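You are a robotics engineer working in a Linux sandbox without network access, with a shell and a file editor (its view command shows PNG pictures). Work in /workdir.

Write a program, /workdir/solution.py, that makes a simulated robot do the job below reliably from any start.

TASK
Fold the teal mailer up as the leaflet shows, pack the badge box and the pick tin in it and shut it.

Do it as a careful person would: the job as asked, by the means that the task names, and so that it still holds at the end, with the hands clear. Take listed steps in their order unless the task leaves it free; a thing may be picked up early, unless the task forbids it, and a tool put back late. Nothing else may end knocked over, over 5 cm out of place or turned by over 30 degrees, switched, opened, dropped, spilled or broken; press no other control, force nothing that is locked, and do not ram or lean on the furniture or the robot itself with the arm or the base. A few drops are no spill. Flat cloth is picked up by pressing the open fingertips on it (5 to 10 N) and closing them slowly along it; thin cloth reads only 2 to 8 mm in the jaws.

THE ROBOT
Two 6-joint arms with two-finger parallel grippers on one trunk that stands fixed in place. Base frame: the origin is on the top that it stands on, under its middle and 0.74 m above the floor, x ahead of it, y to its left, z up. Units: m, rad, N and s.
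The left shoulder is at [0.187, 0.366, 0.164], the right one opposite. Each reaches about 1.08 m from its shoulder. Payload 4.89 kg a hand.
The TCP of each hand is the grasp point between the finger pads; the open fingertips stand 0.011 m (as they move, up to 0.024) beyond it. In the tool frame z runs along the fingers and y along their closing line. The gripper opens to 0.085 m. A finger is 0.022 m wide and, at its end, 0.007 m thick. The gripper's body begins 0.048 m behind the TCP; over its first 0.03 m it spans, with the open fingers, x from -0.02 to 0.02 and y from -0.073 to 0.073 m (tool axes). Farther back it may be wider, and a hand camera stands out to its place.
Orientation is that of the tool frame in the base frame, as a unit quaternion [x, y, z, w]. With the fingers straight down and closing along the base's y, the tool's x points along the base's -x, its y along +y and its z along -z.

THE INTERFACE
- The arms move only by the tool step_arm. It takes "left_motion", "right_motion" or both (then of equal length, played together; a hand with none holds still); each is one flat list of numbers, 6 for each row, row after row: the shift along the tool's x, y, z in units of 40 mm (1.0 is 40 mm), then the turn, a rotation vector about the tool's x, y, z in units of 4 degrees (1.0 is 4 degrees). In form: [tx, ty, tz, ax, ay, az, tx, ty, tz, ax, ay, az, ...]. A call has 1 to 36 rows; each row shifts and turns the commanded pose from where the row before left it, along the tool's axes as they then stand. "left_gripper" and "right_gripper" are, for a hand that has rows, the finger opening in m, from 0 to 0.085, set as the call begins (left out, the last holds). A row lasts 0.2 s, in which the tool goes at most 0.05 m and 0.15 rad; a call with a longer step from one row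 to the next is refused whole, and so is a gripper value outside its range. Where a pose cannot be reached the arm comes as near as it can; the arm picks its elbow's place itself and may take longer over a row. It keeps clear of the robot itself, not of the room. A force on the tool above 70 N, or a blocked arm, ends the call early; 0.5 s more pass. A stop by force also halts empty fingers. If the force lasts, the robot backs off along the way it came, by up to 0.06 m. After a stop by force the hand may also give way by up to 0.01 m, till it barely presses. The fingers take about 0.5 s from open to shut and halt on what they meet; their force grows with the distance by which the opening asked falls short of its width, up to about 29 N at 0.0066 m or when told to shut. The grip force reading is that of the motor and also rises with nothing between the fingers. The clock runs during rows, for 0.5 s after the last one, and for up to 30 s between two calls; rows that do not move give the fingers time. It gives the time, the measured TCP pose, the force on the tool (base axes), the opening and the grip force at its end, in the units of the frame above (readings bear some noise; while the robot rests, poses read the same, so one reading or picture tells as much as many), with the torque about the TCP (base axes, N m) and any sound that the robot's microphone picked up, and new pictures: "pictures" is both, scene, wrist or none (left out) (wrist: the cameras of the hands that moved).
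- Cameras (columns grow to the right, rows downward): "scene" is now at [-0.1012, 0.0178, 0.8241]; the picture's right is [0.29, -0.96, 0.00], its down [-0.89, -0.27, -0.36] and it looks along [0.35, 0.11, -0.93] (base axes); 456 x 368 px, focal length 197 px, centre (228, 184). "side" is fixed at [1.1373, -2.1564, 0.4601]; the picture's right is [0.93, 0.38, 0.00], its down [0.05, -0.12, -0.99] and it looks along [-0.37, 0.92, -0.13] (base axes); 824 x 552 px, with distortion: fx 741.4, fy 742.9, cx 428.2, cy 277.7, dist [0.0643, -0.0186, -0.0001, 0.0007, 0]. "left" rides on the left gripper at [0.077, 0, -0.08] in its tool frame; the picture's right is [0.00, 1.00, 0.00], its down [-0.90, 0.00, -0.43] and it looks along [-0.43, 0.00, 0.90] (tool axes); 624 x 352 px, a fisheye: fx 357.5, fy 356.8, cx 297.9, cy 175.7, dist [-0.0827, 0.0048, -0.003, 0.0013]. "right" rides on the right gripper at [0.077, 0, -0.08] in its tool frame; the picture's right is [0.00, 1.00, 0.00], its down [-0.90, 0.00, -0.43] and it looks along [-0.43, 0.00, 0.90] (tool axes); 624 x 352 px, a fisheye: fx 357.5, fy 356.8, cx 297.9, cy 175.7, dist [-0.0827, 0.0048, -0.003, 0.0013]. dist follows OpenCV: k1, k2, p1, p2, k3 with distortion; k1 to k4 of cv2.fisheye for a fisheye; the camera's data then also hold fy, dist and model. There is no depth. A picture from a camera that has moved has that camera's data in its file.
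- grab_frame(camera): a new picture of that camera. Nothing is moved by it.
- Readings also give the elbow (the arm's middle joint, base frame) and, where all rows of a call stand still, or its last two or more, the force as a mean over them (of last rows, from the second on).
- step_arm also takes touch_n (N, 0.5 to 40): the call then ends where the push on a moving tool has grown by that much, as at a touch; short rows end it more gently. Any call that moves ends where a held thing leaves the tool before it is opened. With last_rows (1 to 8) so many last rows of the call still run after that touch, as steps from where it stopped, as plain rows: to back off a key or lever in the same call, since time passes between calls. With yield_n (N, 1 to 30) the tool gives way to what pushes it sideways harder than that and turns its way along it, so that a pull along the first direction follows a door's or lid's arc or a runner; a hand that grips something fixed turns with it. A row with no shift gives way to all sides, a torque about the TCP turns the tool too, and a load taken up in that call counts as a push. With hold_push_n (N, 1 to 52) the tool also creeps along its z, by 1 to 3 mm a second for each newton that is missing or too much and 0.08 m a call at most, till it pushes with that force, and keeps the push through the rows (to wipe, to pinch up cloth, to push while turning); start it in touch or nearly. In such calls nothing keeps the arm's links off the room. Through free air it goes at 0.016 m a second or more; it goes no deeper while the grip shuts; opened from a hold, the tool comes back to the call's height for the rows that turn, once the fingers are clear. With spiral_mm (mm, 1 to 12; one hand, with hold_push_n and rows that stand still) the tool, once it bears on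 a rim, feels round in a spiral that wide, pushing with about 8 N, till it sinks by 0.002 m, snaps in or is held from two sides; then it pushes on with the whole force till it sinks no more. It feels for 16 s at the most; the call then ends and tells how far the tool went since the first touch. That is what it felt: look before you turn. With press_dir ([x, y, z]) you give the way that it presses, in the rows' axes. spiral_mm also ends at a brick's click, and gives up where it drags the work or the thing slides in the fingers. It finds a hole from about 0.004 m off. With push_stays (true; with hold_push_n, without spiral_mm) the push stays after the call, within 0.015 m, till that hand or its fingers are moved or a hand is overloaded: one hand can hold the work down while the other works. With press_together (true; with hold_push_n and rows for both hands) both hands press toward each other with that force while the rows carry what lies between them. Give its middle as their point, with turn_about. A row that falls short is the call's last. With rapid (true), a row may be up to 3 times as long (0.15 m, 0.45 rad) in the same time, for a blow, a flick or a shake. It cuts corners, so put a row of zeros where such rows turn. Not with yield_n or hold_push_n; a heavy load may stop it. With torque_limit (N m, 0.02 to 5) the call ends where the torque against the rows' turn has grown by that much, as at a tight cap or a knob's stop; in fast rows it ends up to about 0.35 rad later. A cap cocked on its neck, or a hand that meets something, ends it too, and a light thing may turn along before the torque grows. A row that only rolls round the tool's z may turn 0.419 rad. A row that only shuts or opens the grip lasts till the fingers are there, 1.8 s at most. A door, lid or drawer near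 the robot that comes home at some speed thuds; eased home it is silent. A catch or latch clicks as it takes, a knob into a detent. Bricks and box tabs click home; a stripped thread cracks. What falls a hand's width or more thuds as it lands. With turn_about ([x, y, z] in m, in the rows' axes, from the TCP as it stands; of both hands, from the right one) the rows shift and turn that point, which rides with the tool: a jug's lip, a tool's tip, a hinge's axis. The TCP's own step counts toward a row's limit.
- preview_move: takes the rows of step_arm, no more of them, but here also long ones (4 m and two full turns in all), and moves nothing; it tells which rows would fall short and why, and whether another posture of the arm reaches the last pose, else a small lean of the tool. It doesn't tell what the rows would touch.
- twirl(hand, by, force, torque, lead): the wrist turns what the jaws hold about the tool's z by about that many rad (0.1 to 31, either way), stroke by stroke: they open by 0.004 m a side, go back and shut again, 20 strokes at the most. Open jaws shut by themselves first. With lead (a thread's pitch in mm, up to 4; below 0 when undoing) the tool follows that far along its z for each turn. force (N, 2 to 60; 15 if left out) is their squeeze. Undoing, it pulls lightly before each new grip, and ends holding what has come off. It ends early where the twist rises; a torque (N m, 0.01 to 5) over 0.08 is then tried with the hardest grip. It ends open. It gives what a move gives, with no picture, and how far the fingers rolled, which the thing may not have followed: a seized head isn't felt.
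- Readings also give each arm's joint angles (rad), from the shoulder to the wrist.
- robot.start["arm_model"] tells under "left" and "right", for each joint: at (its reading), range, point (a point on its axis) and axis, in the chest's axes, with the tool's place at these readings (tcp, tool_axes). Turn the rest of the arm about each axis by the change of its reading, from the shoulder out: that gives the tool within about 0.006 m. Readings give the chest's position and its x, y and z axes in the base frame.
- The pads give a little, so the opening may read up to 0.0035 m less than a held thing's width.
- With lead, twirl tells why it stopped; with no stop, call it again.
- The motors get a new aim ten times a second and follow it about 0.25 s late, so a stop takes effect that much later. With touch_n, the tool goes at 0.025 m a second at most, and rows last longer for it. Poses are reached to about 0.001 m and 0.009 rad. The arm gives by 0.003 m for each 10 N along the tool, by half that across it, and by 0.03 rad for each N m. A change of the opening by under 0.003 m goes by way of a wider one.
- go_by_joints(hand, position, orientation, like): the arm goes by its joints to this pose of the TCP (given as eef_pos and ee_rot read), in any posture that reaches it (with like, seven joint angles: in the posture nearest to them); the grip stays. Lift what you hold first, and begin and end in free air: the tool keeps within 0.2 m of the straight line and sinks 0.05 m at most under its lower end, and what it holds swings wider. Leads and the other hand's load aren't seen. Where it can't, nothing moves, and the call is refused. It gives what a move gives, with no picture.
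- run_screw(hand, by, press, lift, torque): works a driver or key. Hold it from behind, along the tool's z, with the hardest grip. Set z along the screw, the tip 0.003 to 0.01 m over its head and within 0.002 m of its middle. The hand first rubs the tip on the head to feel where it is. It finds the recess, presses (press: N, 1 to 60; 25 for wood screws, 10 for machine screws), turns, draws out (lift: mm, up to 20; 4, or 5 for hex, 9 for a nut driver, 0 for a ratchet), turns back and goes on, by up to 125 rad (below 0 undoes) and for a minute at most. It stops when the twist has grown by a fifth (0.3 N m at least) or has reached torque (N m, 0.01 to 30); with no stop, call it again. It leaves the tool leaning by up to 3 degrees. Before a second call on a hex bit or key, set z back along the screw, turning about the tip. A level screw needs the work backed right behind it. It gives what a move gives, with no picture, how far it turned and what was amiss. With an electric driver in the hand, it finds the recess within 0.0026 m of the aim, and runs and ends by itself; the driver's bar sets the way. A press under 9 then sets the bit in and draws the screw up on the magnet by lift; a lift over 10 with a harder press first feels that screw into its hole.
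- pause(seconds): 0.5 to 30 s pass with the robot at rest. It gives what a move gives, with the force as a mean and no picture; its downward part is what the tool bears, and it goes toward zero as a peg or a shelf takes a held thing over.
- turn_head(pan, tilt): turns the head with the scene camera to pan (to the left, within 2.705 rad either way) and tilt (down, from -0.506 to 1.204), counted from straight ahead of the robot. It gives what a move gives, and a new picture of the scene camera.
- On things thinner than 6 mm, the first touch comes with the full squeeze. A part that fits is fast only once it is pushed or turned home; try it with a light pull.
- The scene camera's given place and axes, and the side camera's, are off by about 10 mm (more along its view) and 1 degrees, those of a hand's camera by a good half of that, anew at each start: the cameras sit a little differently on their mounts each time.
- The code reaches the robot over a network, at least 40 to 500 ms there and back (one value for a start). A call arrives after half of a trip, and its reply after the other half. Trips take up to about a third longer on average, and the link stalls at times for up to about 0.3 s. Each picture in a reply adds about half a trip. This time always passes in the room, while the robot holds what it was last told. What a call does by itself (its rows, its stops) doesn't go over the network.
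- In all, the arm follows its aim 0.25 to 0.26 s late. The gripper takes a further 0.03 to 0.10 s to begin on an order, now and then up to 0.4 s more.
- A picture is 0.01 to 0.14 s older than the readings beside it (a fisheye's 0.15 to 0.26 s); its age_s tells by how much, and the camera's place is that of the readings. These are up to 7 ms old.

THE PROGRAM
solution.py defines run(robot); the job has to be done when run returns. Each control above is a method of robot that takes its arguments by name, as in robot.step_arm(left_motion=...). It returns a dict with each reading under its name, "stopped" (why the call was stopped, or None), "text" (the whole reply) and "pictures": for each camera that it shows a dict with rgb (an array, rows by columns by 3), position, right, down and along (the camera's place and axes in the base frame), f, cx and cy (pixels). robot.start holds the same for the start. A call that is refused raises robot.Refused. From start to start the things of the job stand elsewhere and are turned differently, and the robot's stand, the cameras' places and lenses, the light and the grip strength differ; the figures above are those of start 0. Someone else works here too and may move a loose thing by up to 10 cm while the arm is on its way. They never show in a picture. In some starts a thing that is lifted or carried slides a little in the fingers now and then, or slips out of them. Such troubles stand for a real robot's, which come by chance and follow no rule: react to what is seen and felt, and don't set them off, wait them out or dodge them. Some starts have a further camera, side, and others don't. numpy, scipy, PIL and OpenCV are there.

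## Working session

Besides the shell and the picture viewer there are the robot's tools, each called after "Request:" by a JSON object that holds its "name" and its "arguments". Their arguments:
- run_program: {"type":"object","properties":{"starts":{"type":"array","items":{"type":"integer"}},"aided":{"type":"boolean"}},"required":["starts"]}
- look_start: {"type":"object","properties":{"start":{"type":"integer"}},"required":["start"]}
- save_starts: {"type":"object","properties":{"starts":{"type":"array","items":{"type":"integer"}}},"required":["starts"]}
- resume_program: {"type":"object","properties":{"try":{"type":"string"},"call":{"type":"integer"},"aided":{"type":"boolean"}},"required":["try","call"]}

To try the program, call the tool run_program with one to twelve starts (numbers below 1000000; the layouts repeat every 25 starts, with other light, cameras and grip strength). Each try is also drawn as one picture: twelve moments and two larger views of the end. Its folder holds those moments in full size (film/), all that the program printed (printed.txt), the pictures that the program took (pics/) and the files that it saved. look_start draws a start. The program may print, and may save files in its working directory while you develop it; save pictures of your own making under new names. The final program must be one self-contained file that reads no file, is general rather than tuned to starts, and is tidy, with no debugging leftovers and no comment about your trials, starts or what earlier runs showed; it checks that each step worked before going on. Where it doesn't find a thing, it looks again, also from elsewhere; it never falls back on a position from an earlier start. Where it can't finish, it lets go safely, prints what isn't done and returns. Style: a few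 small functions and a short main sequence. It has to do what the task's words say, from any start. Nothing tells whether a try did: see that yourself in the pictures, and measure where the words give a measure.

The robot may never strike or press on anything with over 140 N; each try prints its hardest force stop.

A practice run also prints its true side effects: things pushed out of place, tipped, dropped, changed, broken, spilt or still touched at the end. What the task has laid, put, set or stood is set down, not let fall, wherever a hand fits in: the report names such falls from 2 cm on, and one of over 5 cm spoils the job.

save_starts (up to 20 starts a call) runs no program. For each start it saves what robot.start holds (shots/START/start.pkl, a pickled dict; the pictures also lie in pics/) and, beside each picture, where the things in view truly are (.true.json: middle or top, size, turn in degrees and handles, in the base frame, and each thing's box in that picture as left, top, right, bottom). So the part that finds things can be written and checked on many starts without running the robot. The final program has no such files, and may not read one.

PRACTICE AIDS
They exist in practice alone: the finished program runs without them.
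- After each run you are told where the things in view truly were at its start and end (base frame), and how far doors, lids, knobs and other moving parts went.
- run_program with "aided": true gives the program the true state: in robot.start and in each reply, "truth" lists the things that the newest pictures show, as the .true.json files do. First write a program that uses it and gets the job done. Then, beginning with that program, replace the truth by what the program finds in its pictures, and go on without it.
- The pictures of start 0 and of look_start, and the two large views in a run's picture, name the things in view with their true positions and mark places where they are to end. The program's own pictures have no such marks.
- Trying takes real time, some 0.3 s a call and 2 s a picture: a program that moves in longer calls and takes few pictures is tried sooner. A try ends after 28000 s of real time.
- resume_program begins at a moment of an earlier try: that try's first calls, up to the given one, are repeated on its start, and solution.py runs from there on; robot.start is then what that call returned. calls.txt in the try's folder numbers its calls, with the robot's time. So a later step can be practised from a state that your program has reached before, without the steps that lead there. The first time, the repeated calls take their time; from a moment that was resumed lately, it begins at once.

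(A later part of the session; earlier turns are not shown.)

Request:
{"name": "run_program", "arguments": {"starts": [4000,4001,4004,4006,4008,4012,4013,4014,4015,4016,4021,4023], "aided": true}}

```text
start 4000: the program ran to its end; ended at 1392 s after 711 calls; force stops 1, the hardest at 70 N; side effects: none; picture: runs/088_start4000/film.png
truly, at the start (base frame, m): teal mailer middle [0.263, 0.006, 0.002], turned 72.0 degrees; badge box middle [0.111, -0.276, 0.009], turned 151.0 degrees; teal mailer inside top [0.259, 0.007, 0.003], turned 72.0 degrees; pick tin middle [0.192, 0.385, 0.008], turned -56.0 degrees; teal mailer left front ear middle [0.307, -0.117, 0.002], turned to -0.0 degrees (shut 90.0, open 0.0); teal mailer front wall middle [0.34, -0.019, 0.002], turned to -0.0 degrees (shut 90.0, open 0.0); teal mailer right front ear middle [0.371, 0.079, 0.002], turned to -0.0 degrees (shut 90.0, open 0.0); teal mailer left outer wall middle [0.227, -0.101, 0.002], turned to -0.0 degrees (shut 90.0, open 0.0); teal mailer left wall top middle [0.217, -0.132, 0.002], turned to 0.0 degrees (shut 90.0, open 0.0)
truly, at the end (base frame, m): teal mailer middle [0.272, 0.104, 0.002], turned 75.0 degrees; badge box middle [0.282, 0.106, 0.012], turned 75.0 degrees; teal mailer inside top [0.269, 0.105, 0.003], turned 75.0 degrees; pick tin middle [0.283, 0.103, 0.028], turned -105.0 degrees; teal mailer right wall top middle [0.294, 0.181, 0.06], turned to 92.6 degrees (shut 90.0, open 0.0); teal mailer left wall top middle [0.251, 0.027, 0.06], turned to 92.5 degrees (shut 90.0, open 0.0); teal mailer right front ear middle [0.325, 0.173, 0.031], turned to 89.4 degrees (shut 90.0, open 0.0); teal mailer left front ear middle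 [0.282, 0.018, 0.031], turned to 89.4 degrees (shut 90.0, open 0.0); teal mailer right lid wing middle [0.29, 0.172, 0.037], turned to 94.2 degrees (shut 90.0, open 0.0); teal mailer left lid wing middle [0.253, 0.037, 0.037], turned to 96.9 degrees (shut 90.0, open 0.0); teal mailer right outer wall middle [0.295, 0.184, 0.031], turned to 89.5 degrees (shut 90.0, open 0.0); teal mailer left outer wall middle [0.25, 0.023, 0.031], turned to 89.5 degrees (shut 90.0, open 0.0); teal mailer right inner wall middle [0.293, 0.178, 0.031], turned to 86.7 degrees (shut 90.0, open 0.0); teal mailer left inner wall middle [0.252, 0.03, 0.031], turned to 86.8 degrees (shut 90.0, open 0.0); teal mailer lid middle [0.272, 0.104, 0.058], turned to 91.3 degrees (shut 90.0, open 0.0); teal mailer front wall middle [0.325, 0.089, 0.031], turned to 85.3 degrees (shut 90.0, open 0.0)
truly, parts that move: teal mailer left front ear turns from 90 (shut) to 0 (open) degrees: -0 at the start, -27.9 to 163.1 on the way, 89.4 at the end; teal mailer front wall turns from 90 (shut) to 0 (open) degrees: -0 at the start, -0.3 to 148.8 on the way, 85.3 at the end; teal mailer right front ear turns from 90 (shut) to 0 (open) degrees: -0 at the start, -27.9 to 161.3 on the way, 89.4 at the end; teal mailer left outer wall turns from 90 (shut) to 0 (open) degrees: -0 at the start, -0.4 to 90.5 on the way, 89.5 at the end; teal mailer left wall top turns from 90 (shut) to 0 (open) degrees: 0 at the start, -1.2 to 94.1 on the way, 92.5 at the end; teal mailer right wall top turns from 90 (shut) to 0 (open) degrees: 0 at the start, -0.1 to 94.1 on the way, 92.6 at the end; teal mailer right outer wall turns from 90 (shut) to 0 (open) degrees: -0 at the start, -0.2 to 90.5 on the way, 89.5 at the end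; teal mailer right inner wall turns from 90 (shut) to 0 (open) degrees: 0 at the start, 0 to 110.9 on the way, 86.7 at the end
survey 10 (0.258 0.006 71) err(-1.3 4.2 -0.4) leaflet (-0.228 0.070 86) badge(0.104 -0.275 151) pick (0.195 0.382 124) pan (-170 170) (-170 170) | cal 8 err(0.0 0.1 -0.3) (98 98 96 97 96 98 96 98)
54 slide l44 -> 97% () err(0.5 0.4 -0.3) (0.253 0.064 57)
73 tuck l22 [the left hand stopped: stopped in row 6 (left hand): the force on the tool changed by as much as was asked; th] -> 98% (63) err(-0.1 0.4 -0.2) tuck=20
105 tuck l22 -> 98% (58) err(-0.1 0.3 -0.2) tuck=45
131 B l16 -> 98% (0) err(0.6 -0.2 -0.1) B=85 tuck=14 eB+=-12 eB-=-13
165 F r41 -> 97% (92) err(1.5 0.7 0.2) F=85 eF+=-11 eF-=-8
206 eB+ l37 -> 91% (22) err(1.0 0.4 -0.0) eF--7/-10 eB+=79
226 eF+ l16 -> 96% (9) err(1.6 0.6 0.0) -> 95% (21) err(1.0 0.6 -0.1) eF+=82
255 slide l92 -> 96% () err(1.1 0.9 -0.0) (0.296 0.140 77)
273 eB- r17 -> 93% (26) err(1.6 0.1 0.1) eF--8/-11 eB-87/90 eB-=87
297 eF- r59 -> 93% (5) err(1.4 0.5 0.1) eF-81/86 -> 94% (13) err(1.1 0.4 -0.0) eF-89/86 eF-=89
325 wall+ l16 -> 92% (89 2) err(1.1 1.3 0.3) tuck16/13 eF-90/85 lid1/6 B85/81 F=83 B=85 L+
387 wall- r40 -> 94% (98 0) err(0.9 0.6 -0.6) tuck17/13 lid1/6 F=85 B=87 L-
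438 drag badge l (0.110 -0.274 151) to (0.162 -0.244) [the left hand felt nothing] -> 93% () err(1.0 0.6 -0.7) tuck17/13 lid1/6 now (0.073 -0.213 145) (0.073 -0.215 0.009)
461 pack badge l (0.073 -0.213 145) to box -> 95% () err(1.4 1.4 -0.4) tuck14/11 packed 1 badge(3 -9 12 0 0) pick (223 139 8 41 0)
498 pack pick  l (0.192 0.385 124) to (0.150 0.200 32) -> 95% () err(1.0 1.1 -0.2) tuck14/11 packed 1 badge(3 -9 12 0 0) pick (36 159 8 -51 0)
554 pack pick  r (0.149 0.201 34) to box -> 96% () err(1.4 1.2 -0.2) tuck14/10 packed 2 badge(4 -9 12 0 0) pick (-0 -11 28 0 0)
589 w- r72 -> 97% (33) err(1.1 0.8 -0.3) w-=97
613 slide l58 -> 96% () err(0.9 1.0 0.0) (0.272 0.105 74)
631 w+ l20 -> 96% (31) err(1.2 0.7 -0.4) w+=94
655 bend r45 -> 91% (34) err(0.8 0.1 0.6) tuck=58
682 shut r30 -> 97% (42 0) err(0.8 0.6 0.1) lid=91 tuck=88
The mailer is folded, packed and shut.
real 2400 sim 1392 calls 711

start 4001: the program ran to its end; ended at 1344 s after 648 calls; force stops 0; side effects: none; picture: runs/088_start4001/film.png
truly, at the start (base frame, m): teal mailer middle [0.214, 0.048, 0.002], turned 105.0 degrees; badge box middle [0.108, -0.251, 0.009], turned 53.0 degrees; teal mailer inside top [0.21, 0.047, 0.003], turned 105.0 degrees; pick tin middle [0.208, 0.393, 0.008], turned -4.0 degrees; teal mailer left front ear middle [0.319, -0.029, 0.002], turned to -0.0 degrees (shut 90.0, open 0.0); teal mailer left inner wall middle [0.261, -0.123, 0.002], turned to 0.0 degrees (shut 90.0, open 0.0); teal mailer front wall middle [0.292, 0.07, 0.002], turned to 0.0 degrees (shut 90.0, open 0.0); teal mailer left wall top middle [0.253, -0.092, 0.002], turned to 0.0 degrees (shut 90.0, open 0.0); teal mailer left outer wall middle [0.244, -0.061, 0.002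], turned to -0.0 degrees (shut 90.0, open 0.0)
truly, at the end (base frame, m): teal mailer middle [0.288, 0.136, 0.002], turned 72.0 degrees; badge box middle [0.296, 0.134, 0.012], turned 72.0 degrees; teal mailer inside top [0.285, 0.137, 0.003], turned 72.0 degrees; pick tin middle [0.296, 0.135, 0.028], turned 71.0 degrees; teal mailer right wall top middle [0.314, 0.212, 0.06], turned to 94.3 degrees (shut 90.0, open 0.0); teal mailer left wall top middle [0.263, 0.06, 0.06], turned to 93.2 degrees (shut 90.0, open 0.0); teal mailer right front ear middle [0.344, 0.202, 0.031], turned to 89.4 degrees (shut 90.0, open 0.0); teal mailer left front ear middle [0.293, 0.05, 0.031], turned to 89.4 degrees (shut 90.0, open 0.0); teal mailer right lid wing middle [0.309, 0.201, 0.037], turned to 100.0 degrees (shut 90.0, open 0.0); teal mailer left lid wing middle [0.265, 0.07, 0.037], turned to 94.7 degrees (shut 90.0, open 0.0); teal mailer right outer wall middle [0.315, 0.215, 0.031], turned to 89.6 degrees (shut 90.0, open 0.0); teal mailer left outer wall middle [0.262, 0.057, 0.031], turned to 89.5 degrees (shut 90.0, open 0.0); teal mailer right inner wall middle [0.313, 0.208, 0.031], turned to 85.0 degrees (shut 90.0, open 0.0); teal mailer left inner wall middle [0.264, 0.063, 0.031], turned to 86.1 degrees (shut 90.0, open 0.0); teal mailer lid middle [0.288, 0.136, 0.058], turned to 91.3 degrees (shut 90.0, open 0.0); teal mailer front wall middle [0.34, 0.119, 0.031], turned to 86.0 degrees (shut 90.0, open 0.0)
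truly, parts that move: teal mailer left front ear turns from 90 (shut) to 0 (open) degrees: -0 at the start, -27.8 to 160.3 on the way, 89.4 at the end; teal mailer left inner wall turns from 90 (shut) to 0 (open) degrees: 0 at the start, 0 to 110.2 on the way, 86.1 at the end; teal mailer front wall turns from 90 (shut) to 0 (open) degrees: 0 at the start, -0.3 to 148.7 on the way, 86 at the end; teal mailer left wall top turns from 90 (shut) to 0 (open) degrees: 0 at the start, -0.5 to 94.1 on the way, 93.2 at the end; teal mailer left outer wall turns from 90 (shut) to 0 (open) degrees: -0 at the start, -0.3 to 90.4 on the way, 89.5 at the end; teal mailer right front ear turns from 90 (shut) to 0 (open) degrees: -0 at the start, -27.8 to 162.1 on the way, 89.4 at the end; teal mailer right outer wall turns from 90 (shut) to 0 (open) degrees: -0 at the start, -0.2 to 90.4 on the way, 89.6 at the end; teal mailer right wall top turns from 90 (shut) to 0 (open) degrees: 0 at the start, 0 to 95 on the way, 94.3 at the end
survey 10 (0.226 0.043 106) err(-7.8 -10.3 0.3) leaflet (-0.225 0.228 86) badge(0.121 -0.259 53) pick (0.215 0.389 -180) pan (-170 170) (-170 170) | cal 8 err(0.0 -0.6 0.1) (97 98 97 98 97 96 97 99)
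54 slide r53 -> 97% () err(0.2 -1.0 0.1) (0.250 0.066 57)
76 tuck l23 [the left hand stopped: stopped in row 7 (left hand): the force on the tool changed by as much as was asked; th] -> 98% (63) err(0.8 -0.4 0.2) tuck=19
107 tuck l24 -> 98% (60) err(0.5 -0.5 0.2) tuck=46
134 B l17 -> 98% (0) err(0.2 -1.2 0.2) tuck14/11 B=86 tuck=14 eB+=-13 eB-=-14
167 F r41 -> 98% (93) err(0.4 -0.3 0.5) tuck14/11 F=85 eF+=-10 eF-=-8
201 eB+ l29 -> 89% (22) err(0.1 -0.8 0.5) eF--7/-10 eB+=78
222 eF+ l17 -> 97% (9) err(0.1 -0.4 0.4) eF+82/85 -> 96% (22) err(-0.1 -0.7 0.3) eF+81/85 eF+=81
249 slide l101 -> 97% () err(0.1 -0.2 -0.2) tuck14/11 eF+81/85 (0.298 0.119 73)
267 slide l101 -> 97% () err(0.1 -0.7 0.2) eF+81/85 (0.289 0.133 73)
284 eB- r16 -> 94% (22) err(0.4 0.1 0.1) eB-=81
307 eF- r40 -> 96% (7) err(0.7 -0.5 0.1) -> 95% (15) err(0.6 -0.5 0.1) eF-=82
333 wall+ l16 -> 97% (95 3) err(0.3 -0.0 0.2) tuck15/12 eF-81/84 F=85 B=83 L+
394 wall- r24 -> 97% (100 0) err(0.0 -0.3 0.2) tuck16/12 F=85 B=84 L-
445 pack badge l (0.110 -0.251 53) to box -> 96% () err(0.1 0.2 0.3) packed 1 badge(-0 -8 12 1 0) pick (222 155 8 -76 0)
482 pack pick  r (0.208 0.393 177) to (0.110 0.190 148) -> 97% () err(0.0 -0.0 0.3) packed 1 badge(-0 -8 12 1 0) pick (-1 186 8 76 0)
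515 pack pick  r (0.111 0.190 149) to box -> 96% () err(0.1 -0.2 0.3) packed 2 badge(-0 -7 12 1 0) pick (1 -7 28 -0 0)
546 w+ l14 -> 96% (33) err(0.1 -0.1 0.1) w+=100
570 w- r25 -> 96% (32) err(-0.1 -0.3 0.2) w-=95
593 bend r32 -> 92% (37) err(0.1 -0.5 -0.1) tuck=58
619 shut r15 -> 96% (42 0) err(0.3 -0.3 0.3) lid=91 tuck=88
The mailer is folded, packed and shut.
real 2468 sim 1343 calls 648

start 4004: the program ran to its end; ended at 1151 s after 585 calls; force stops 0; side effects: none; picture: runs/088_start4004/film.png
truly, at the start (base frame, m): teal mailer middle [0.301, 0.001, 0.002], turned 112.0 degrees; badge box middle [0.221, -0.269, 0.009], turned -117.0 degrees; teal mailer inside top [0.297, 0.0, 0.003], turned 112.0 degrees; pick tin middle [0.378, 0.355, 0.008], turned -39.0 degrees; teal mailer left inner wall middle [0.369, -0.163, 0.002], turned to 0.0 degrees (shut 90.0, open 0.0); teal mailer left wall top middle [0.357, -0.133, 0.002], turned to 0.0 degrees (shut 90.0, open 0.0); teal mailer left front ear middle [0.415, -0.063, 0.002], turned to -0.0 degrees (shut 90.0, open 0.0); teal mailer left outer wall middle [0.344, -0.103, 0.002], turned to -0.0 degrees (shut 90.0, open 0.0); teal mailer left back ear middle [0.266, -0.124, 0.002], turned to 0.0 degrees (shut 90.0, open 0.0); teal mailer front wall middle [0.377, 0.033, 0.002], turned to 0.0 degrees (shut 90.0, open 0.0); teal mailer right front ear middle [0.336, 0.127, 0.002], turned to -0.0 degrees (shut 90.0, open 0.0); teal mailer left lid wing middle [0.186, -0.147, 0.002], turned to 0.0 degrees (shut 90.0, open 0.0)
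truly, at the end (base frame, m): teal mailer middle [0.374, 0.016, 0.002], turned 77.0 degrees; badge box middle [0.38, 0.015, 0.012], turned -103.0 degrees; teal mailer inside top [0.37, 0.017, 0.003], turned 77.0 degrees; pick tin middle [0.381, 0.016, 0.028], turned -103.0 degrees; teal mailer right wall top middle [0.392, 0.094, 0.06], turned to 93.2 degrees (shut 90.0, open 0.0); teal mailer left wall top middle [0.356, -0.062, 0.061], turned to 90.8 degrees (shut 90.0, open 0.0); teal mailer right front ear middle [0.423, 0.087, 0.031], turned to 89.4 degrees (shut 90.0, open 0.0); teal mailer left front ear middle [0.386, -0.069, 0.031], turned to 89.4 degrees (shut 90.0, open 0.0); teal mailer right lid wing middle [0.389, 0.084, 0.037], turned to 97.6 degrees (shut 90.0, open 0.0); teal mailer right outer wall middle [0.393, 0.098, 0.031], turned to 89.5 degrees (shut 90.0, open 0.0); teal mailer right inner wall middle [0.391, 0.091, 0.031], turned to 86.1 degrees (shut 90.0, open 0.0); teal mailer left lid wing middle [0.357, -0.053, 0.037], turned to 92.9 degrees (shut 90.0, open 0.0); teal mailer lid middle [0.374, 0.016, 0.058], turned to 91.3 degrees (shut 90.0, open 0.0); teal mailer front wall middle [0.427, 0.004, 0.031], turned to 86.0 degrees (shut 90.0, open 0.0); teal mailer left outer wall middle [0.355, -0.065, 0.031], turned to 89.5 degrees (shut 90.0, open 0.0); teal mailer left inner wall middle [0.357, -0.058, 0.031], turned to 88.5 degrees (shut 90.0, open 0.0)
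truly, parts that move: teal mailer left inner wall turns from 90 (shut) to 0 (open) degrees: 0 at the start, 0 to 110.2 on the way, 88.5 at the end; teal mailer left wall top turns from 90 (shut) to 0 (open) degrees: 0 at the start, 0 to 92.1 on the way, 90.8 at the end; teal mailer left front ear turns from 90 (shut) to 0 (open) degrees: -0 at the start, -27.8 to 164.2 on the way, 89.4 at the end; teal mailer left outer wall turns from 90 (shut) to 0 (open) degrees: -0 at the start, -0.5 to 90.4 on the way, 89.5 at the end; teal mailer left back ear turns from 90 (shut) to 0 (open) degrees: 0 at the start, -27.8 to 154 on the way, 89.4 at the end; teal mailer front wall turns from 90 (shut) to 0 (open) degrees: 0 at the start, 0 to 148.5 on the way, 86 at the end; teal mailer right front ear turns from 90 (shut) to 0 (open) degrees: -0 at the start, -27.8 to 164.6 on the way, 89.4 at the end; teal mailer left lid wing turns from 90 (shut) to 0 (open) degrees: 0 at the start, 0 to 158.7 on the way, 92.9 at the end
survey 10 (0.308 0.007 113) err(3.2 -8.2 0.2) leaflet (-0.160 0.038 90) badge(0.227 -0.262 63) pick (0.380 0.352 153) pan (-170 170) (-170 170) | cal 8 err(-0.1 -0.0 0.0) (98 98 98 97 97 97 98 98)
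52 tuck r6 -> 98% (47) err(-0.8 0.1 0.1) tuck=44
84 B r33 -> 96% (0) err(-0.1 -0.4 -0.2) tuck14/11 B=86 tuck=14 eB+=-12 eB-=-13
116 F r25 -> 95% (91) err(0.0 0.4 0.4) F=85 eF+=-9 eF-=-8
157 eB- r23 -> 87% (21) err(0.1 0.2 0.2) eB-78/81 eB-=78
181 eF- r25 -> 94% (5) err(0.4 0.4 0.4) eF-83/86 eB-78/81 -> 94% (11) err(-0.0 0.4 0.3) eF-90/86 eF-=90
210 slide l84 -> 97% () err(0.4 0.0 0.3) eF-90/86 (0.374 0.016 76)
227 eB+ l35 -> 93% (23) err(-0.2 0.1 0.3) eB+=82
251 eF+ l30 -> 94% (8) err(-0.3 -0.1 0.2) -> 96% (22) err(-0.6 -0.1 0.1) eF+83/87 eF+=83
278 wall+ l16 -> 95% (12 14 28) err(-0.0 0.9 0.4) i+43/46 eF-83/86 eF+83/87 F=85 B=84 eF+=70 eB+=80 o+=52 t+=55 i+=43
335 wall+ l16 -> 96% (98 2) err(0.0 0.9 0.6) eF-82/86 F=84 B=84 L+
372 wall- r27 -> 97% (104 0) err(0.2 0.8 0.5) F=85 B=85 L-
420 pack badge l (0.221 -0.271 63) to box -> 97% () err(-0.2 0.7 0.1) packed 1 badge(0 -8 12 0 0) pick (333 76 8 64 0)
457 pack pick  l (0.379 0.350 140) to box -> 97% () err(-0.5 0.8 0.2) packed 2 badge(0 -8 12 0 0) pick (1 -7 28 0 0)
485 w+ l76 -> 94% (25) err(-0.2 0.7 0.2) w+=98
509 w- r74 -> 96% (32) err(-1.0 0.7 0.1) w-=93
534 bend r52 -> 93% (78) err(-0.3 0.8 0.2) tuck56/59 tuck=56
560 shut r28 -> 97% (42 0) err(0.2 0.8 0.2) lid=91 tuck=88
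The mailer is folded, packed and shut.
real 2096 sim 1150 calls 585

start 4006: the program ran to its end; ended at 1113 s after 577 calls; force stops 0; side effects: none; picture: runs/088_start4006/film.png
truly, at the start (base frame, m): teal mailer middle [0.266, 0.124, 0.002], turned 79.0 degrees; badge box middle [0.267, -0.244, 0.009], turned -136.0 degrees; teal mailer inside top [0.262, 0.124, 0.003], turned 79.0 degrees; pick tin middle [0.204, 0.389, 0.008], turned -61.0 degrees; teal mailer left front ear middle [0.326, 0.008, 0.002], turned to -0.0 degrees (shut 90.0, open 0.0); teal mailer front wall middle [0.347, 0.109, 0.002], turned to 0.0 degrees (shut 90.0, open 0.0); teal mailer right front ear middle [0.365, 0.21, 0.002], turned to -0.0 degrees (shut 90.0, open 0.0); teal mailer left outer wall middle [0.245, 0.013, 0.002], turned to -0.0 degrees (shut 90.0, open 0.0); teal mailer left wall top middle [0.239, -0.02, 0.002], turned to 0.0 degrees (shut 90.0, open 0.0); teal mailer left inner wall middle [0.233, -0.051, 0.002], turned to 0.0 degrees (shut 90.0, open 0.0); teal mailer right outer wall middle [0.287, 0.235, 0.002], turned to -0.0 degrees (shut 90.0, open 0.0); teal mailer left back ear middle [0.168, 0.038, 0.002], turned to 0.0 degrees (shut 90.0, open 0.0); teal mailer right wall top middle [0.294, 0.267, 0.002], turned to 0.0 degrees (shut 90.0, open 0.0); teal mailer back wall middle [0.186, 0.139, 0.002], turned to -0.0 degrees (shut 90.0, open 0.0); teal mailer right inner wall middle [0.3, 0.299, 0.002], turned to 0.0 degrees (shut 90.0, open 0.0); teal mailer right back ear middle [0.206, 0.24, 0.002], turned to 0.0 degrees (shut 90.0, open 0.0)
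truly, at the end (base frame, m): teal mailer middle [0.305, 0.135, 0.002], turned 66.0 degrees; badge box middle [0.311, 0.136, 0.012], turned -115.0 degrees; teal mailer inside top [0.301, 0.137, 0.003], turned 66.0 degrees; pick tin middle [0.309, 0.13, 0.028], turned 66.0 degrees; teal mailer left wall top middle [0.272, 0.062, 0.06], turned to 93.7 degrees (shut 90.0, open 0.0); teal mailer right wall top middle [0.338, 0.209, 0.06], turned to 94.1 degrees (shut 90.0, open 0.0); teal mailer left front ear middle [0.3, 0.05, 0.031], turned to 89.4 degrees (shut 90.0, open 0.0); teal mailer right front ear middle [0.366, 0.196, 0.031], turned to 89.4 degrees (shut 90.0, open 0.0); teal mailer left outer wall middle [0.271, 0.059, 0.031], turned to 89.5 degrees (shut 90.0, open 0.0); teal mailer left lid wing middle [0.272, 0.074, 0.037], turned to 95.0 degrees (shut 90.0, open 0.0); teal mailer right outer wall middle [0.339, 0.212, 0.031], turned to 89.5 degrees (shut 90.0, open 0.0); teal mailer right lid wing middle [0.329, 0.201, 0.037], turned to 96.8 degrees (shut 90.0, open 0.0); teal mailer left inner wall middle [0.273, 0.066, 0.031], turned to 85.6 degrees (shut 90.0, open 0.0); teal mailer right inner wall middle [0.336, 0.205, 0.031], turned to 85.2 degrees (shut 90.0, open 0.0); teal mailer front wall middle [0.354, 0.113, 0.031], turned to 86.6 degrees (shut 90.0, open 0.0); teal mailer lid middle [0.301, 0.137, 0.058], turned to 95.1 degrees (shut 90.0, open 0.0)
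truly, parts that move: teal mailer left front ear turns from 90 (shut) to 0 (open) degrees: -0 at the start, -27.9 to 165.8 on the way, 89.4 at the end; teal mailer front wall turns from 90 (shut) to 0 (open) degrees: 0 at the start, 0 to 148.7 on the way, 86.6 at the end; teal mailer right front ear turns from 90 (shut) to 0 (open) degrees: -0 at the start, -27.9 to 162.6 on the way, 89.4 at the end; teal mailer left outer wall turns from 90 (shut) to 0 (open) degrees: -0 at the start, -0.9 to 90.4 on the way, 89.5 at the end; teal mailer left wall top turns from 90 (shut) to 0 (open) degrees: 0 at the start, -1.7 to 94.1 on the way, 93.7 at the end; teal mailer left inner wall turns from 90 (shut) to 0 (open) degrees: 0 at the start, 0 to 109.8 on the way, 85.6 at the end; teal mailer right outer wall turns from 90 (shut) to 0 (open) degrees: -0 at the start, -0.2 to 90.4 on the way, 89.5 at the end; teal mailer left back ear turns from 90 (shut) to 0 (open) degrees: 0 at the start, -26.6 to 161.7 on the way, 89.4 at the end
survey 10 (0.269 0.117 79) err(-6.9 -3.5 0.4) leaflet (-0.188 0.052 87) badge(0.269 -0.252 45) pick (0.208 0.375 117) pan (-170 170) (-170 170) | cal 8 err(-1.0 -0.1 0.2) (97 98 96 97 99 97 97 99)
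54 tuck l15 -> 98% (64) err(-1.1 0.1 -0.2) tuck=44
89 B l15 -> 98% (0) err(-1.3 -0.5 -0.1) B=85 tuck=14 eB+=-12 eB-=-12
120 F r28 -> 98% (95) err(-0.8 0.6 -0.1) F=85 eF+=-10 eF-=-9
161 slide l87 -> 98% () err(-0.9 0.8 -0.0) (0.308 0.133 65)
178 eB+ l26 -> 90% (23) err(-0.7 0.1 -0.0) eB+=79
201 eF+ l14 -> 96% (9) err(-0.9 0.7 -0.1) -> 96% (21) err(-1.1 0.4 -0.1) eF+=83
228 eB- r26 -> 83% (22) err(-0.5 -0.1 0.1) eB-=82
249 eF- r52 -> 95% (8) err(-0.6 0.7 0.1) eF-84/87 -> 95% (17) err(-0.6 0.3 0.0) eF-90/87 eF-=90
276 wall+ l16 -> 96% (97 2) err(-0.9 1.1 0.3) eF-91/87 F=85 B=85 L+
336 wall- r23 -> 98% (104 0) err(-1.0 1.2 -0.3) F=85 B=87 L-
386 pack badge l (0.267 -0.243 44) to box -> 97% () err(-1.4 1.1 -0.2) packed 1 badge(4 -6 12 -0 0) pick (190 198 8 54 0)
415 pack pick  l (0.205 0.388 119) to (0.320 0.420 91) -> 97% () err(-1.3 1.1 -0.3) packed 1 badge(4 -6 12 -0 0) pick (266 106 8 26 0)
450 pack pick  r (0.318 0.411 95) to box -> 96% () err(-0.9 1.4 -0.2) packed 2 badge(3 -6 12 -0 0) pick (-2 -7 28 -0 0)
477 w+ l32 -> 96% (33) err(-0.5 1.2 -0.2) w+=97
500 w- r27 -> 97% (31) err(-1.1 0.8 -0.2) w-=95
524 bend r27 -> 95% (61) err(-1.2 1.0 -0.2) tuck=58
549 shut r7 -> 98% (44 0) err(-1.0 1.6 -0.1) lid91/95 lid=91 tuck=88
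The mailer is folded, packed and shut.
real 2216 sim 1112 calls 577

start 4008: the program ran to its end; ended at 1223 s after 606 calls; force stops 0; side effects: none; picture: runs/088_start4008/film.png
truly, at the start (base frame, m): teal mailer middle [0.282, 0.072, 0.002], turned 101.0 degrees; badge box middle [0.181, -0.293, 0.009], turned 105.0 degrees; teal mailer inside top [0.278, 0.071, 0.003], turned 101.0 degrees; pick tin middle [0.252, 0.346, 0.008], turned 60.0 degrees; teal mailer left front ear middle [0.381, -0.013, 0.002], turned to -0.0 degrees (shut 90.0, open 0.0); teal mailer left inner wall middle [0.317, -0.102, 0.002], turned to 0.0 degrees (shut 90.0, open 0.0); teal mailer left wall top middle [0.311, -0.071, 0.002], turned to 0.0 degrees (shut 90.0, open 0.0); teal mailer right front ear middle [0.34, 0.189, 0.002], turned to -0.0 degrees (shut 90.0, open 0.0); teal mailer left outer wall middle [0.304, -0.038, 0.002], turned to -0.0 degrees (shut 90.0, open 0.0); teal mailer right inner wall middle [0.246, 0.247, 0.002], turned to 0.0 degrees (shut 90.0, open 0.0); teal mailer front wall middle [0.362, 0.089, 0.002], turned to 0.0 degrees (shut 90.0, open 0.0); teal mailer right wall top middle [0.253, 0.215, 0.002], turned to 0.0 degrees (shut 90.0, open 0.0); teal mailer right outer wall middle [0.259, 0.183, 0.002], turned to -0.0 degrees (shut 90.0, open 0.0); teal mailer left back ear middle [0.223, -0.045, 0.002], turned to 0.0 degrees (shut 90.0, open 0.0)
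truly, at the end (base frame, m): teal mailer middle [0.33, 0.109, 0.002], turned 65.0 degrees; badge box middle [0.338, 0.109, 0.012], turned 65.0 degrees; teal mailer inside top [0.326, 0.11, 0.003], turned 65.0 degrees; pick tin middle [0.336, 0.106, 0.028], turned 66.0 degrees; teal mailer left wall top middle [0.296, 0.036, 0.06], turned to 92.3 degrees (shut 90.0, open 0.0); teal mailer right wall top middle [0.363, 0.182, 0.06], turned to 93.6 degrees (shut 90.0, open 0.0); teal mailer right front ear middle [0.392, 0.168, 0.031], turned to 89.4 degrees (shut 90.0, open 0.0); teal mailer left front ear middle [0.325, 0.023, 0.031], turned to 89.4 degrees (shut 90.0, open 0.0); teal mailer left lid wing middle [0.299, 0.046, 0.037], turned to 95.1 degrees (shut 90.0, open 0.0); teal mailer right lid wing middle [0.358, 0.173, 0.037], turned to 95.6 degrees (shut 90.0, open 0.0); teal mailer left outer wall middle [0.295, 0.033, 0.031], turned to 89.5 degrees (shut 90.0, open 0.0); teal mailer right outer wall middle [0.365, 0.185, 0.031], turned to 89.5 degrees (shut 90.0, open 0.0); teal mailer left inner wall middle [0.298, 0.039, 0.031], turned to 87.0 degrees (shut 90.0, open 0.0); teal mailer right inner wall middle [0.362, 0.178, 0.031], turned to 85.7 degrees (shut 90.0, open 0.0); teal mailer lid middle [0.329, 0.109, 0.058], turned to 91.5 degrees (shut 90.0, open 0.0); teal mailer front wall middle [0.379, 0.086, 0.031], turned to 85.6 degrees (shut 90.0, open 0.0)
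truly, parts that move: teal mailer left front ear turns from 90 (shut) to 0 (open) degrees: -0 at the start, -27.6 to 164.2 on the way, 89.4 at the end; teal mailer left inner wall turns from 90 (shut) to 0 (open) degrees: 0 at the start, 0 to 108.4 on the way, 87 at the end; teal mailer left wall top turns from 90 (shut) to 0 (open) degrees: 0 at the start, -1.5 to 94.6 on the way, 92.3 at the end; teal mailer right front ear turns from 90 (shut) to 0 (open) degrees: -0 at the start, -27.6 to 166.7 on the way, 89.4 at the end; teal mailer left outer wall turns from 90 (shut) to 0 (open) degrees: -0 at the start, -0.8 to 90.4 on the way, 89.5 at the end; teal mailer right inner wall turns from 90 (shut) to 0 (open) degrees: 0 at the start, 0 to 110.3 on the way, 85.7 at the end; teal mailer front wall turns from 90 (shut) to 0 (open) degrees: 0 at the start, 0 to 148.4 on the way, 85.6 at the end; teal mailer right wall top turns from 90 (shut) to 0 (open) degrees: 0 at the start, 0 to 96.8 on the way, 93.6 at the end
survey 10 (0.291 0.079 101) err(4.3 -10.2 -0.0) leaflet (-0.195 0.130 86) badge(0.189 -0.288 105) pick (0.263 0.352 56) pan (-170 170) (-170 170) | cal 8 err(-0.9 -0.1 0.1) (98 97 97 98 97 97 98 99)
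54 slide r52 -> 98% () err(-0.5 -0.0 0.2) (0.334 0.107 67)
75 tuck l15 -> 98% (58) err(-0.8 -0.0 -0.0) tuck=43
108 B l33 -> 98% (0) err(-1.0 -0.2 0.1) B=86 tuck=13 eB+=-13 eB-=-13
139 F r41 -> 98% (93) err(-0.5 0.7 0.3) F=85 eF+=-10 eF-=-9
170 eB+ l26 -> 85% (23) err(-0.9 0.0 0.1) tuck15/11 eB+=80
192 eF+ l15 -> 96% (9) err(-0.8 0.5 0.1) tuck15/11 -> 96% (22) err(-0.8 0.0 0.0) eF+85/88 eF+=85
219 eB- r20 -> 93% (23) err(-0.1 0.3 0.2) eB-80/83 eB-=80
242 eF- r40 -> 96% (6) err(-0.2 0.4 0.2) eF-83/87 -> 96% (14) err(-0.4 0.1 0.1) eF-90/87 eF-=90
271 wall+ l16 -> 97% (15 15 31) err(-0.3 0.7 0.1) i+52/46 t+49/56 F=85 B=84 eF+=70 eB+=82 o+=53 t+=49 i+=52
331 wall+ l16 -> 96% (96 2) err(-0.5 1.4 0.5) eF-83/87 F=84 B=85 L+
368 wall- r13 -> 97% (102 0) err(-0.9 0.8 0.3) F=85 B=85 L-
418 pack badge l (0.181 -0.296 105) to box -> 97% () err(-0.9 1.0 0.3) packed 1 badge(4 -9 12 -1 0) pick (184 173 8 -5 0)
451 pack pick  r (0.253 0.344 60) to box [the right hand stopped: stopped in row 1 (right hand): the force on the tool changed by as much as was asked; ] -> 96% () err(-0.7 1.0 0.3) packed 1 badge(4 -9 12 -1 0) pick (213 106 8 -12 0)
474 pack pick  l (0.331 0.335 53) to box -> 98% () err(-0.6 1.0 0.4) packed 2 badge(4 -9 12 -1 0) pick (1 -8 28 0 0)
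507 w+ l68 -> 96% (36) err(-0.7 1.3 0.1) w+=96
530 w- r52 -> 95% (27) err(-1.0 1.1 0.1) w-=96
553 bend r31 -> 93% (63) err(-0.4 0.7 0.2) tuck=58
578 shut r13 -> 97% (42 0) err(-0.7 0.5 0.1) lid=91 tuck=88
The mailer is folded, packed and shut.
real 2329 sim 1223 calls 606

start 4012: the program ran to its end; ended at 1389 s after 686 calls; force stops 0; side effects: none; picture: runs/088_start4012/film.png
truly, at the start (base frame, m): teal mailer middle [0.234, -0.022, 0.002], turned 96.0 degrees; badge box middle [0.133, -0.303, 0.009], turned 33.0 degrees; teal mailer inside top [0.23, -0.023, 0.003], turned 96.0 degrees; pick tin middle [0.177, 0.366, 0.008], turned -170.0 degrees; teal mailer right front ear middle [0.303, 0.089, 0.002], turned to -0.0 degrees (shut 90.0, open 0.0); teal mailer front wall middle [0.315, -0.014, 0.002], turned to 0.0 degrees (shut 90.0, open 0.0); teal mailer right inner wall middle [0.215, 0.155, 0.002], turned to 0.0 degrees (shut 90.0, open 0.0); teal mailer right wall top middle [0.218, 0.123, 0.002], turned to 0.0 degrees (shut 90.0, open 0.0); teal mailer right outer wall middle [0.222, 0.09, 0.002], turned to -0.0 degrees (shut 90.0, open 0.0); teal mailer left front ear middle [0.325, -0.116, 0.002], turned to -0.0 degrees (shut 90.0, open 0.0)
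truly, at the end (base frame, m): teal mailer middle [0.266, -0.003, 0.002], turned 90.0 degrees; badge box middle [0.272, -0.002, 0.012], turned 90.0 degrees; teal mailer inside top [0.262, -0.003, 0.003], turned 90.0 degrees; pick tin middle [0.271, -0.002, 0.028], turned 90.0 degrees; teal mailer right wall top middle [0.266, 0.077, 0.06], turned to 93.5 degrees (shut 90.0, open 0.0); teal mailer left wall top middle [0.266, -0.083, 0.061], turned to 89.8 degrees (shut 90.0, open 0.0); teal mailer right front ear middle [0.298, 0.077, 0.031], turned to 89.4 degrees (shut 90.0, open 0.0); teal mailer left front ear middle [0.298, -0.083, 0.031], turned to 89.4 degrees (shut 90.0, open 0.0); teal mailer right lid wing middle [0.266, 0.067, 0.037], turned to 95.3 degrees (shut 90.0, open 0.0); teal mailer left lid wing middle [0.265, -0.073, 0.037], turned to 94.6 degrees (shut 90.0, open 0.0); teal mailer right outer wall middle [0.266, 0.081, 0.031], turned to 89.5 degrees (shut 90.0, open 0.0); teal mailer left outer wall middle [0.266, -0.086, 0.031], turned to 89.5 degrees (shut 90.0, open 0.0); teal mailer right inner wall middle [0.266, 0.074, 0.031], turned to 85.8 degrees (shut 90.0, open 0.0); teal mailer left inner wall middle [0.266, -0.079, 0.032], turned to 89.5 degrees (shut 90.0, open 0.0); teal mailer lid middle [0.266, -0.003, 0.058], turned to 91.3 degrees (shut 90.0, open 0.0); teal mailer front wall middle [0.321, -0.003, 0.031], turned to 85.7 degrees (shut 90.0, open 0.0)
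truly, parts that move: teal mailer right front ear turns from 90 (shut) to 0 (open) degrees: -0 at the start, -29.4 to 164.4 on the way, 89.4 at the end; teal mailer front wall turns from 90 (shut) to 0 (open) degrees: 0 at the start, 0 to 149.1 on the way, 85.7 at the end; teal mailer right inner wall turns from 90 (shut) to 0 (open) degrees: 0 at the start, 0 to 109.4 on the way, 85.8 at the end; teal mailer right wall top turns from 90 (shut) to 0 (open) degrees: 0 at the start, -0.6 to 94.1 on the way, 93.5 at the end; teal mailer right outer wall turns from 90 (shut) to 0 (open) degrees: -0 at the start, -0.2 to 90.4 on the way, 89.5 at the end; teal mailer left front ear turns from 90 (shut) to 0 (open) degrees: -0 at the start, -29.4 to 163.4 on the way, 89.4 at the end; teal mailer left outer wall turns from 90 (shut) to 0 (open) degrees: -0 at the start, -0.1 to 90.4 on the way, 89.5 at the end; teal mailer right back ear turns from 90 (shut) to 0 (open) degrees: 0 at the start, -27.3 to 157.5 on the way, 89.5 at the end
survey 10 (0.233 -0.026 96) err(-3.9 1.6 0.2) leaflet (-0.265 0.085 106) badge(0.132 -0.307 34) pick (0.177 0.366 9) pan (-170 170) (-170 170) | cal 8 err(-0.2 0.1 0.0) (97 97 99 97 99 97 99 98)
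54 slide l65 -> 98% () err(-0.1 0.0 -0.1) (0.256 -0.016 131)
72 tuck r23 -> 98% (62) err(-0.1 0.0 -0.1) tuck=45
109 B r22 -> 98% (0) err(0.4 0.1 0.2) B=86 tuck=13 eB+=-12 eB-=-13
141 F r20 -> 97% (95) err(0.2 1.0 0.4) F=86 eF+=-12 eF-=-11
178 eB- r38 -> 96% (23) err(0.1 0.4 0.4) eB-=80
201 eF- r17 -> 97% (9) err(-0.1 1.1 0.6) -> 97% (19) err(0.1 1.0 0.4) eF-=88
230 slide l76 -> 98% () err(-0.5 1.0 0.4) (0.263 0.002 62)
246 eB+ l24 -> 97% (23) err(-0.4 0.7 -0.0) eB+=81
269 eF+ l25 -> 97% (8) err(-1.0 0.7 -0.0) eF+83/86 -> 97% (21) err(-0.8 0.5 -0.1) eF+83/86 eF+=83
295 wall+ l16 -> 98% (99 2) err(-0.3 1.3 0.2) F=85 B=84 L+
357 slide l76 -> 97% () err(0.1 1.5 0.5) eF-82/86 (0.269 -0.008 92)
374 wall- r18 -> 98% (106 0) err(0.3 1.2 0.3) F=85 B=85 L-
421 pack badge l (0.132 -0.303 33) to (0.260 -0.310 39) -> 98% () err(-0.2 1.3 0.0) packed 0 badge(-295 -1 9 -53 0) pick (371 92 8 -80 0)
469 pack badge l (0.272 -0.297 38) to box -> 97% () err(0.1 1.3 0.1) packed 1 badge(0 -7 12 -0 0) pick (370 91 8 -80 0)
505 pack pick  r (0.177 0.366 9) to (0.260 0.280 126) -> 96% () err(-0.0 1.2 0.1) packed 1 badge(0 -7 12 -0 0) pick (283 8 8 36 0)
555 pack pick  r (0.260 0.278 126) to box -> 98% () err(0.1 1.4 -0.0) packed 2 badge(0 -8 12 -0 0) pick (0 -6 28 -0 0)
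587 w+ l59 -> 97% (35) err(0.0 1.0 -0.1) w+=95
610 w- r58 -> 96% (34) err(0.1 1.1 0.0) w-=94
633 bend r50 -> 93% (81) err(0.6 1.1 0.2) tuck=57
658 shut r30 -> 97% (42 0) err(0.4 0.8 0.1) lid=91 tuck=88
The mailer is folded, packed and shut.
real 2315 sim 1388 calls 686

start 4013: the program ran to its end; ended at 1218 s after 625 calls; force stops 0; side effects: none; picture: runs/088_start4013/film.png
truly, at the start (base frame, m): teal mailer middle [0.24, -0.003, 0.002], turned 72.0 degrees; badge box middle [0.128, -0.264, 0.009], turned -136.0 degrees; teal mailer inside top [0.236, -0.001, 0.003], turned 72.0 degrees; pick tin middle [0.158, 0.272, 0.008], turned 39.0 degrees
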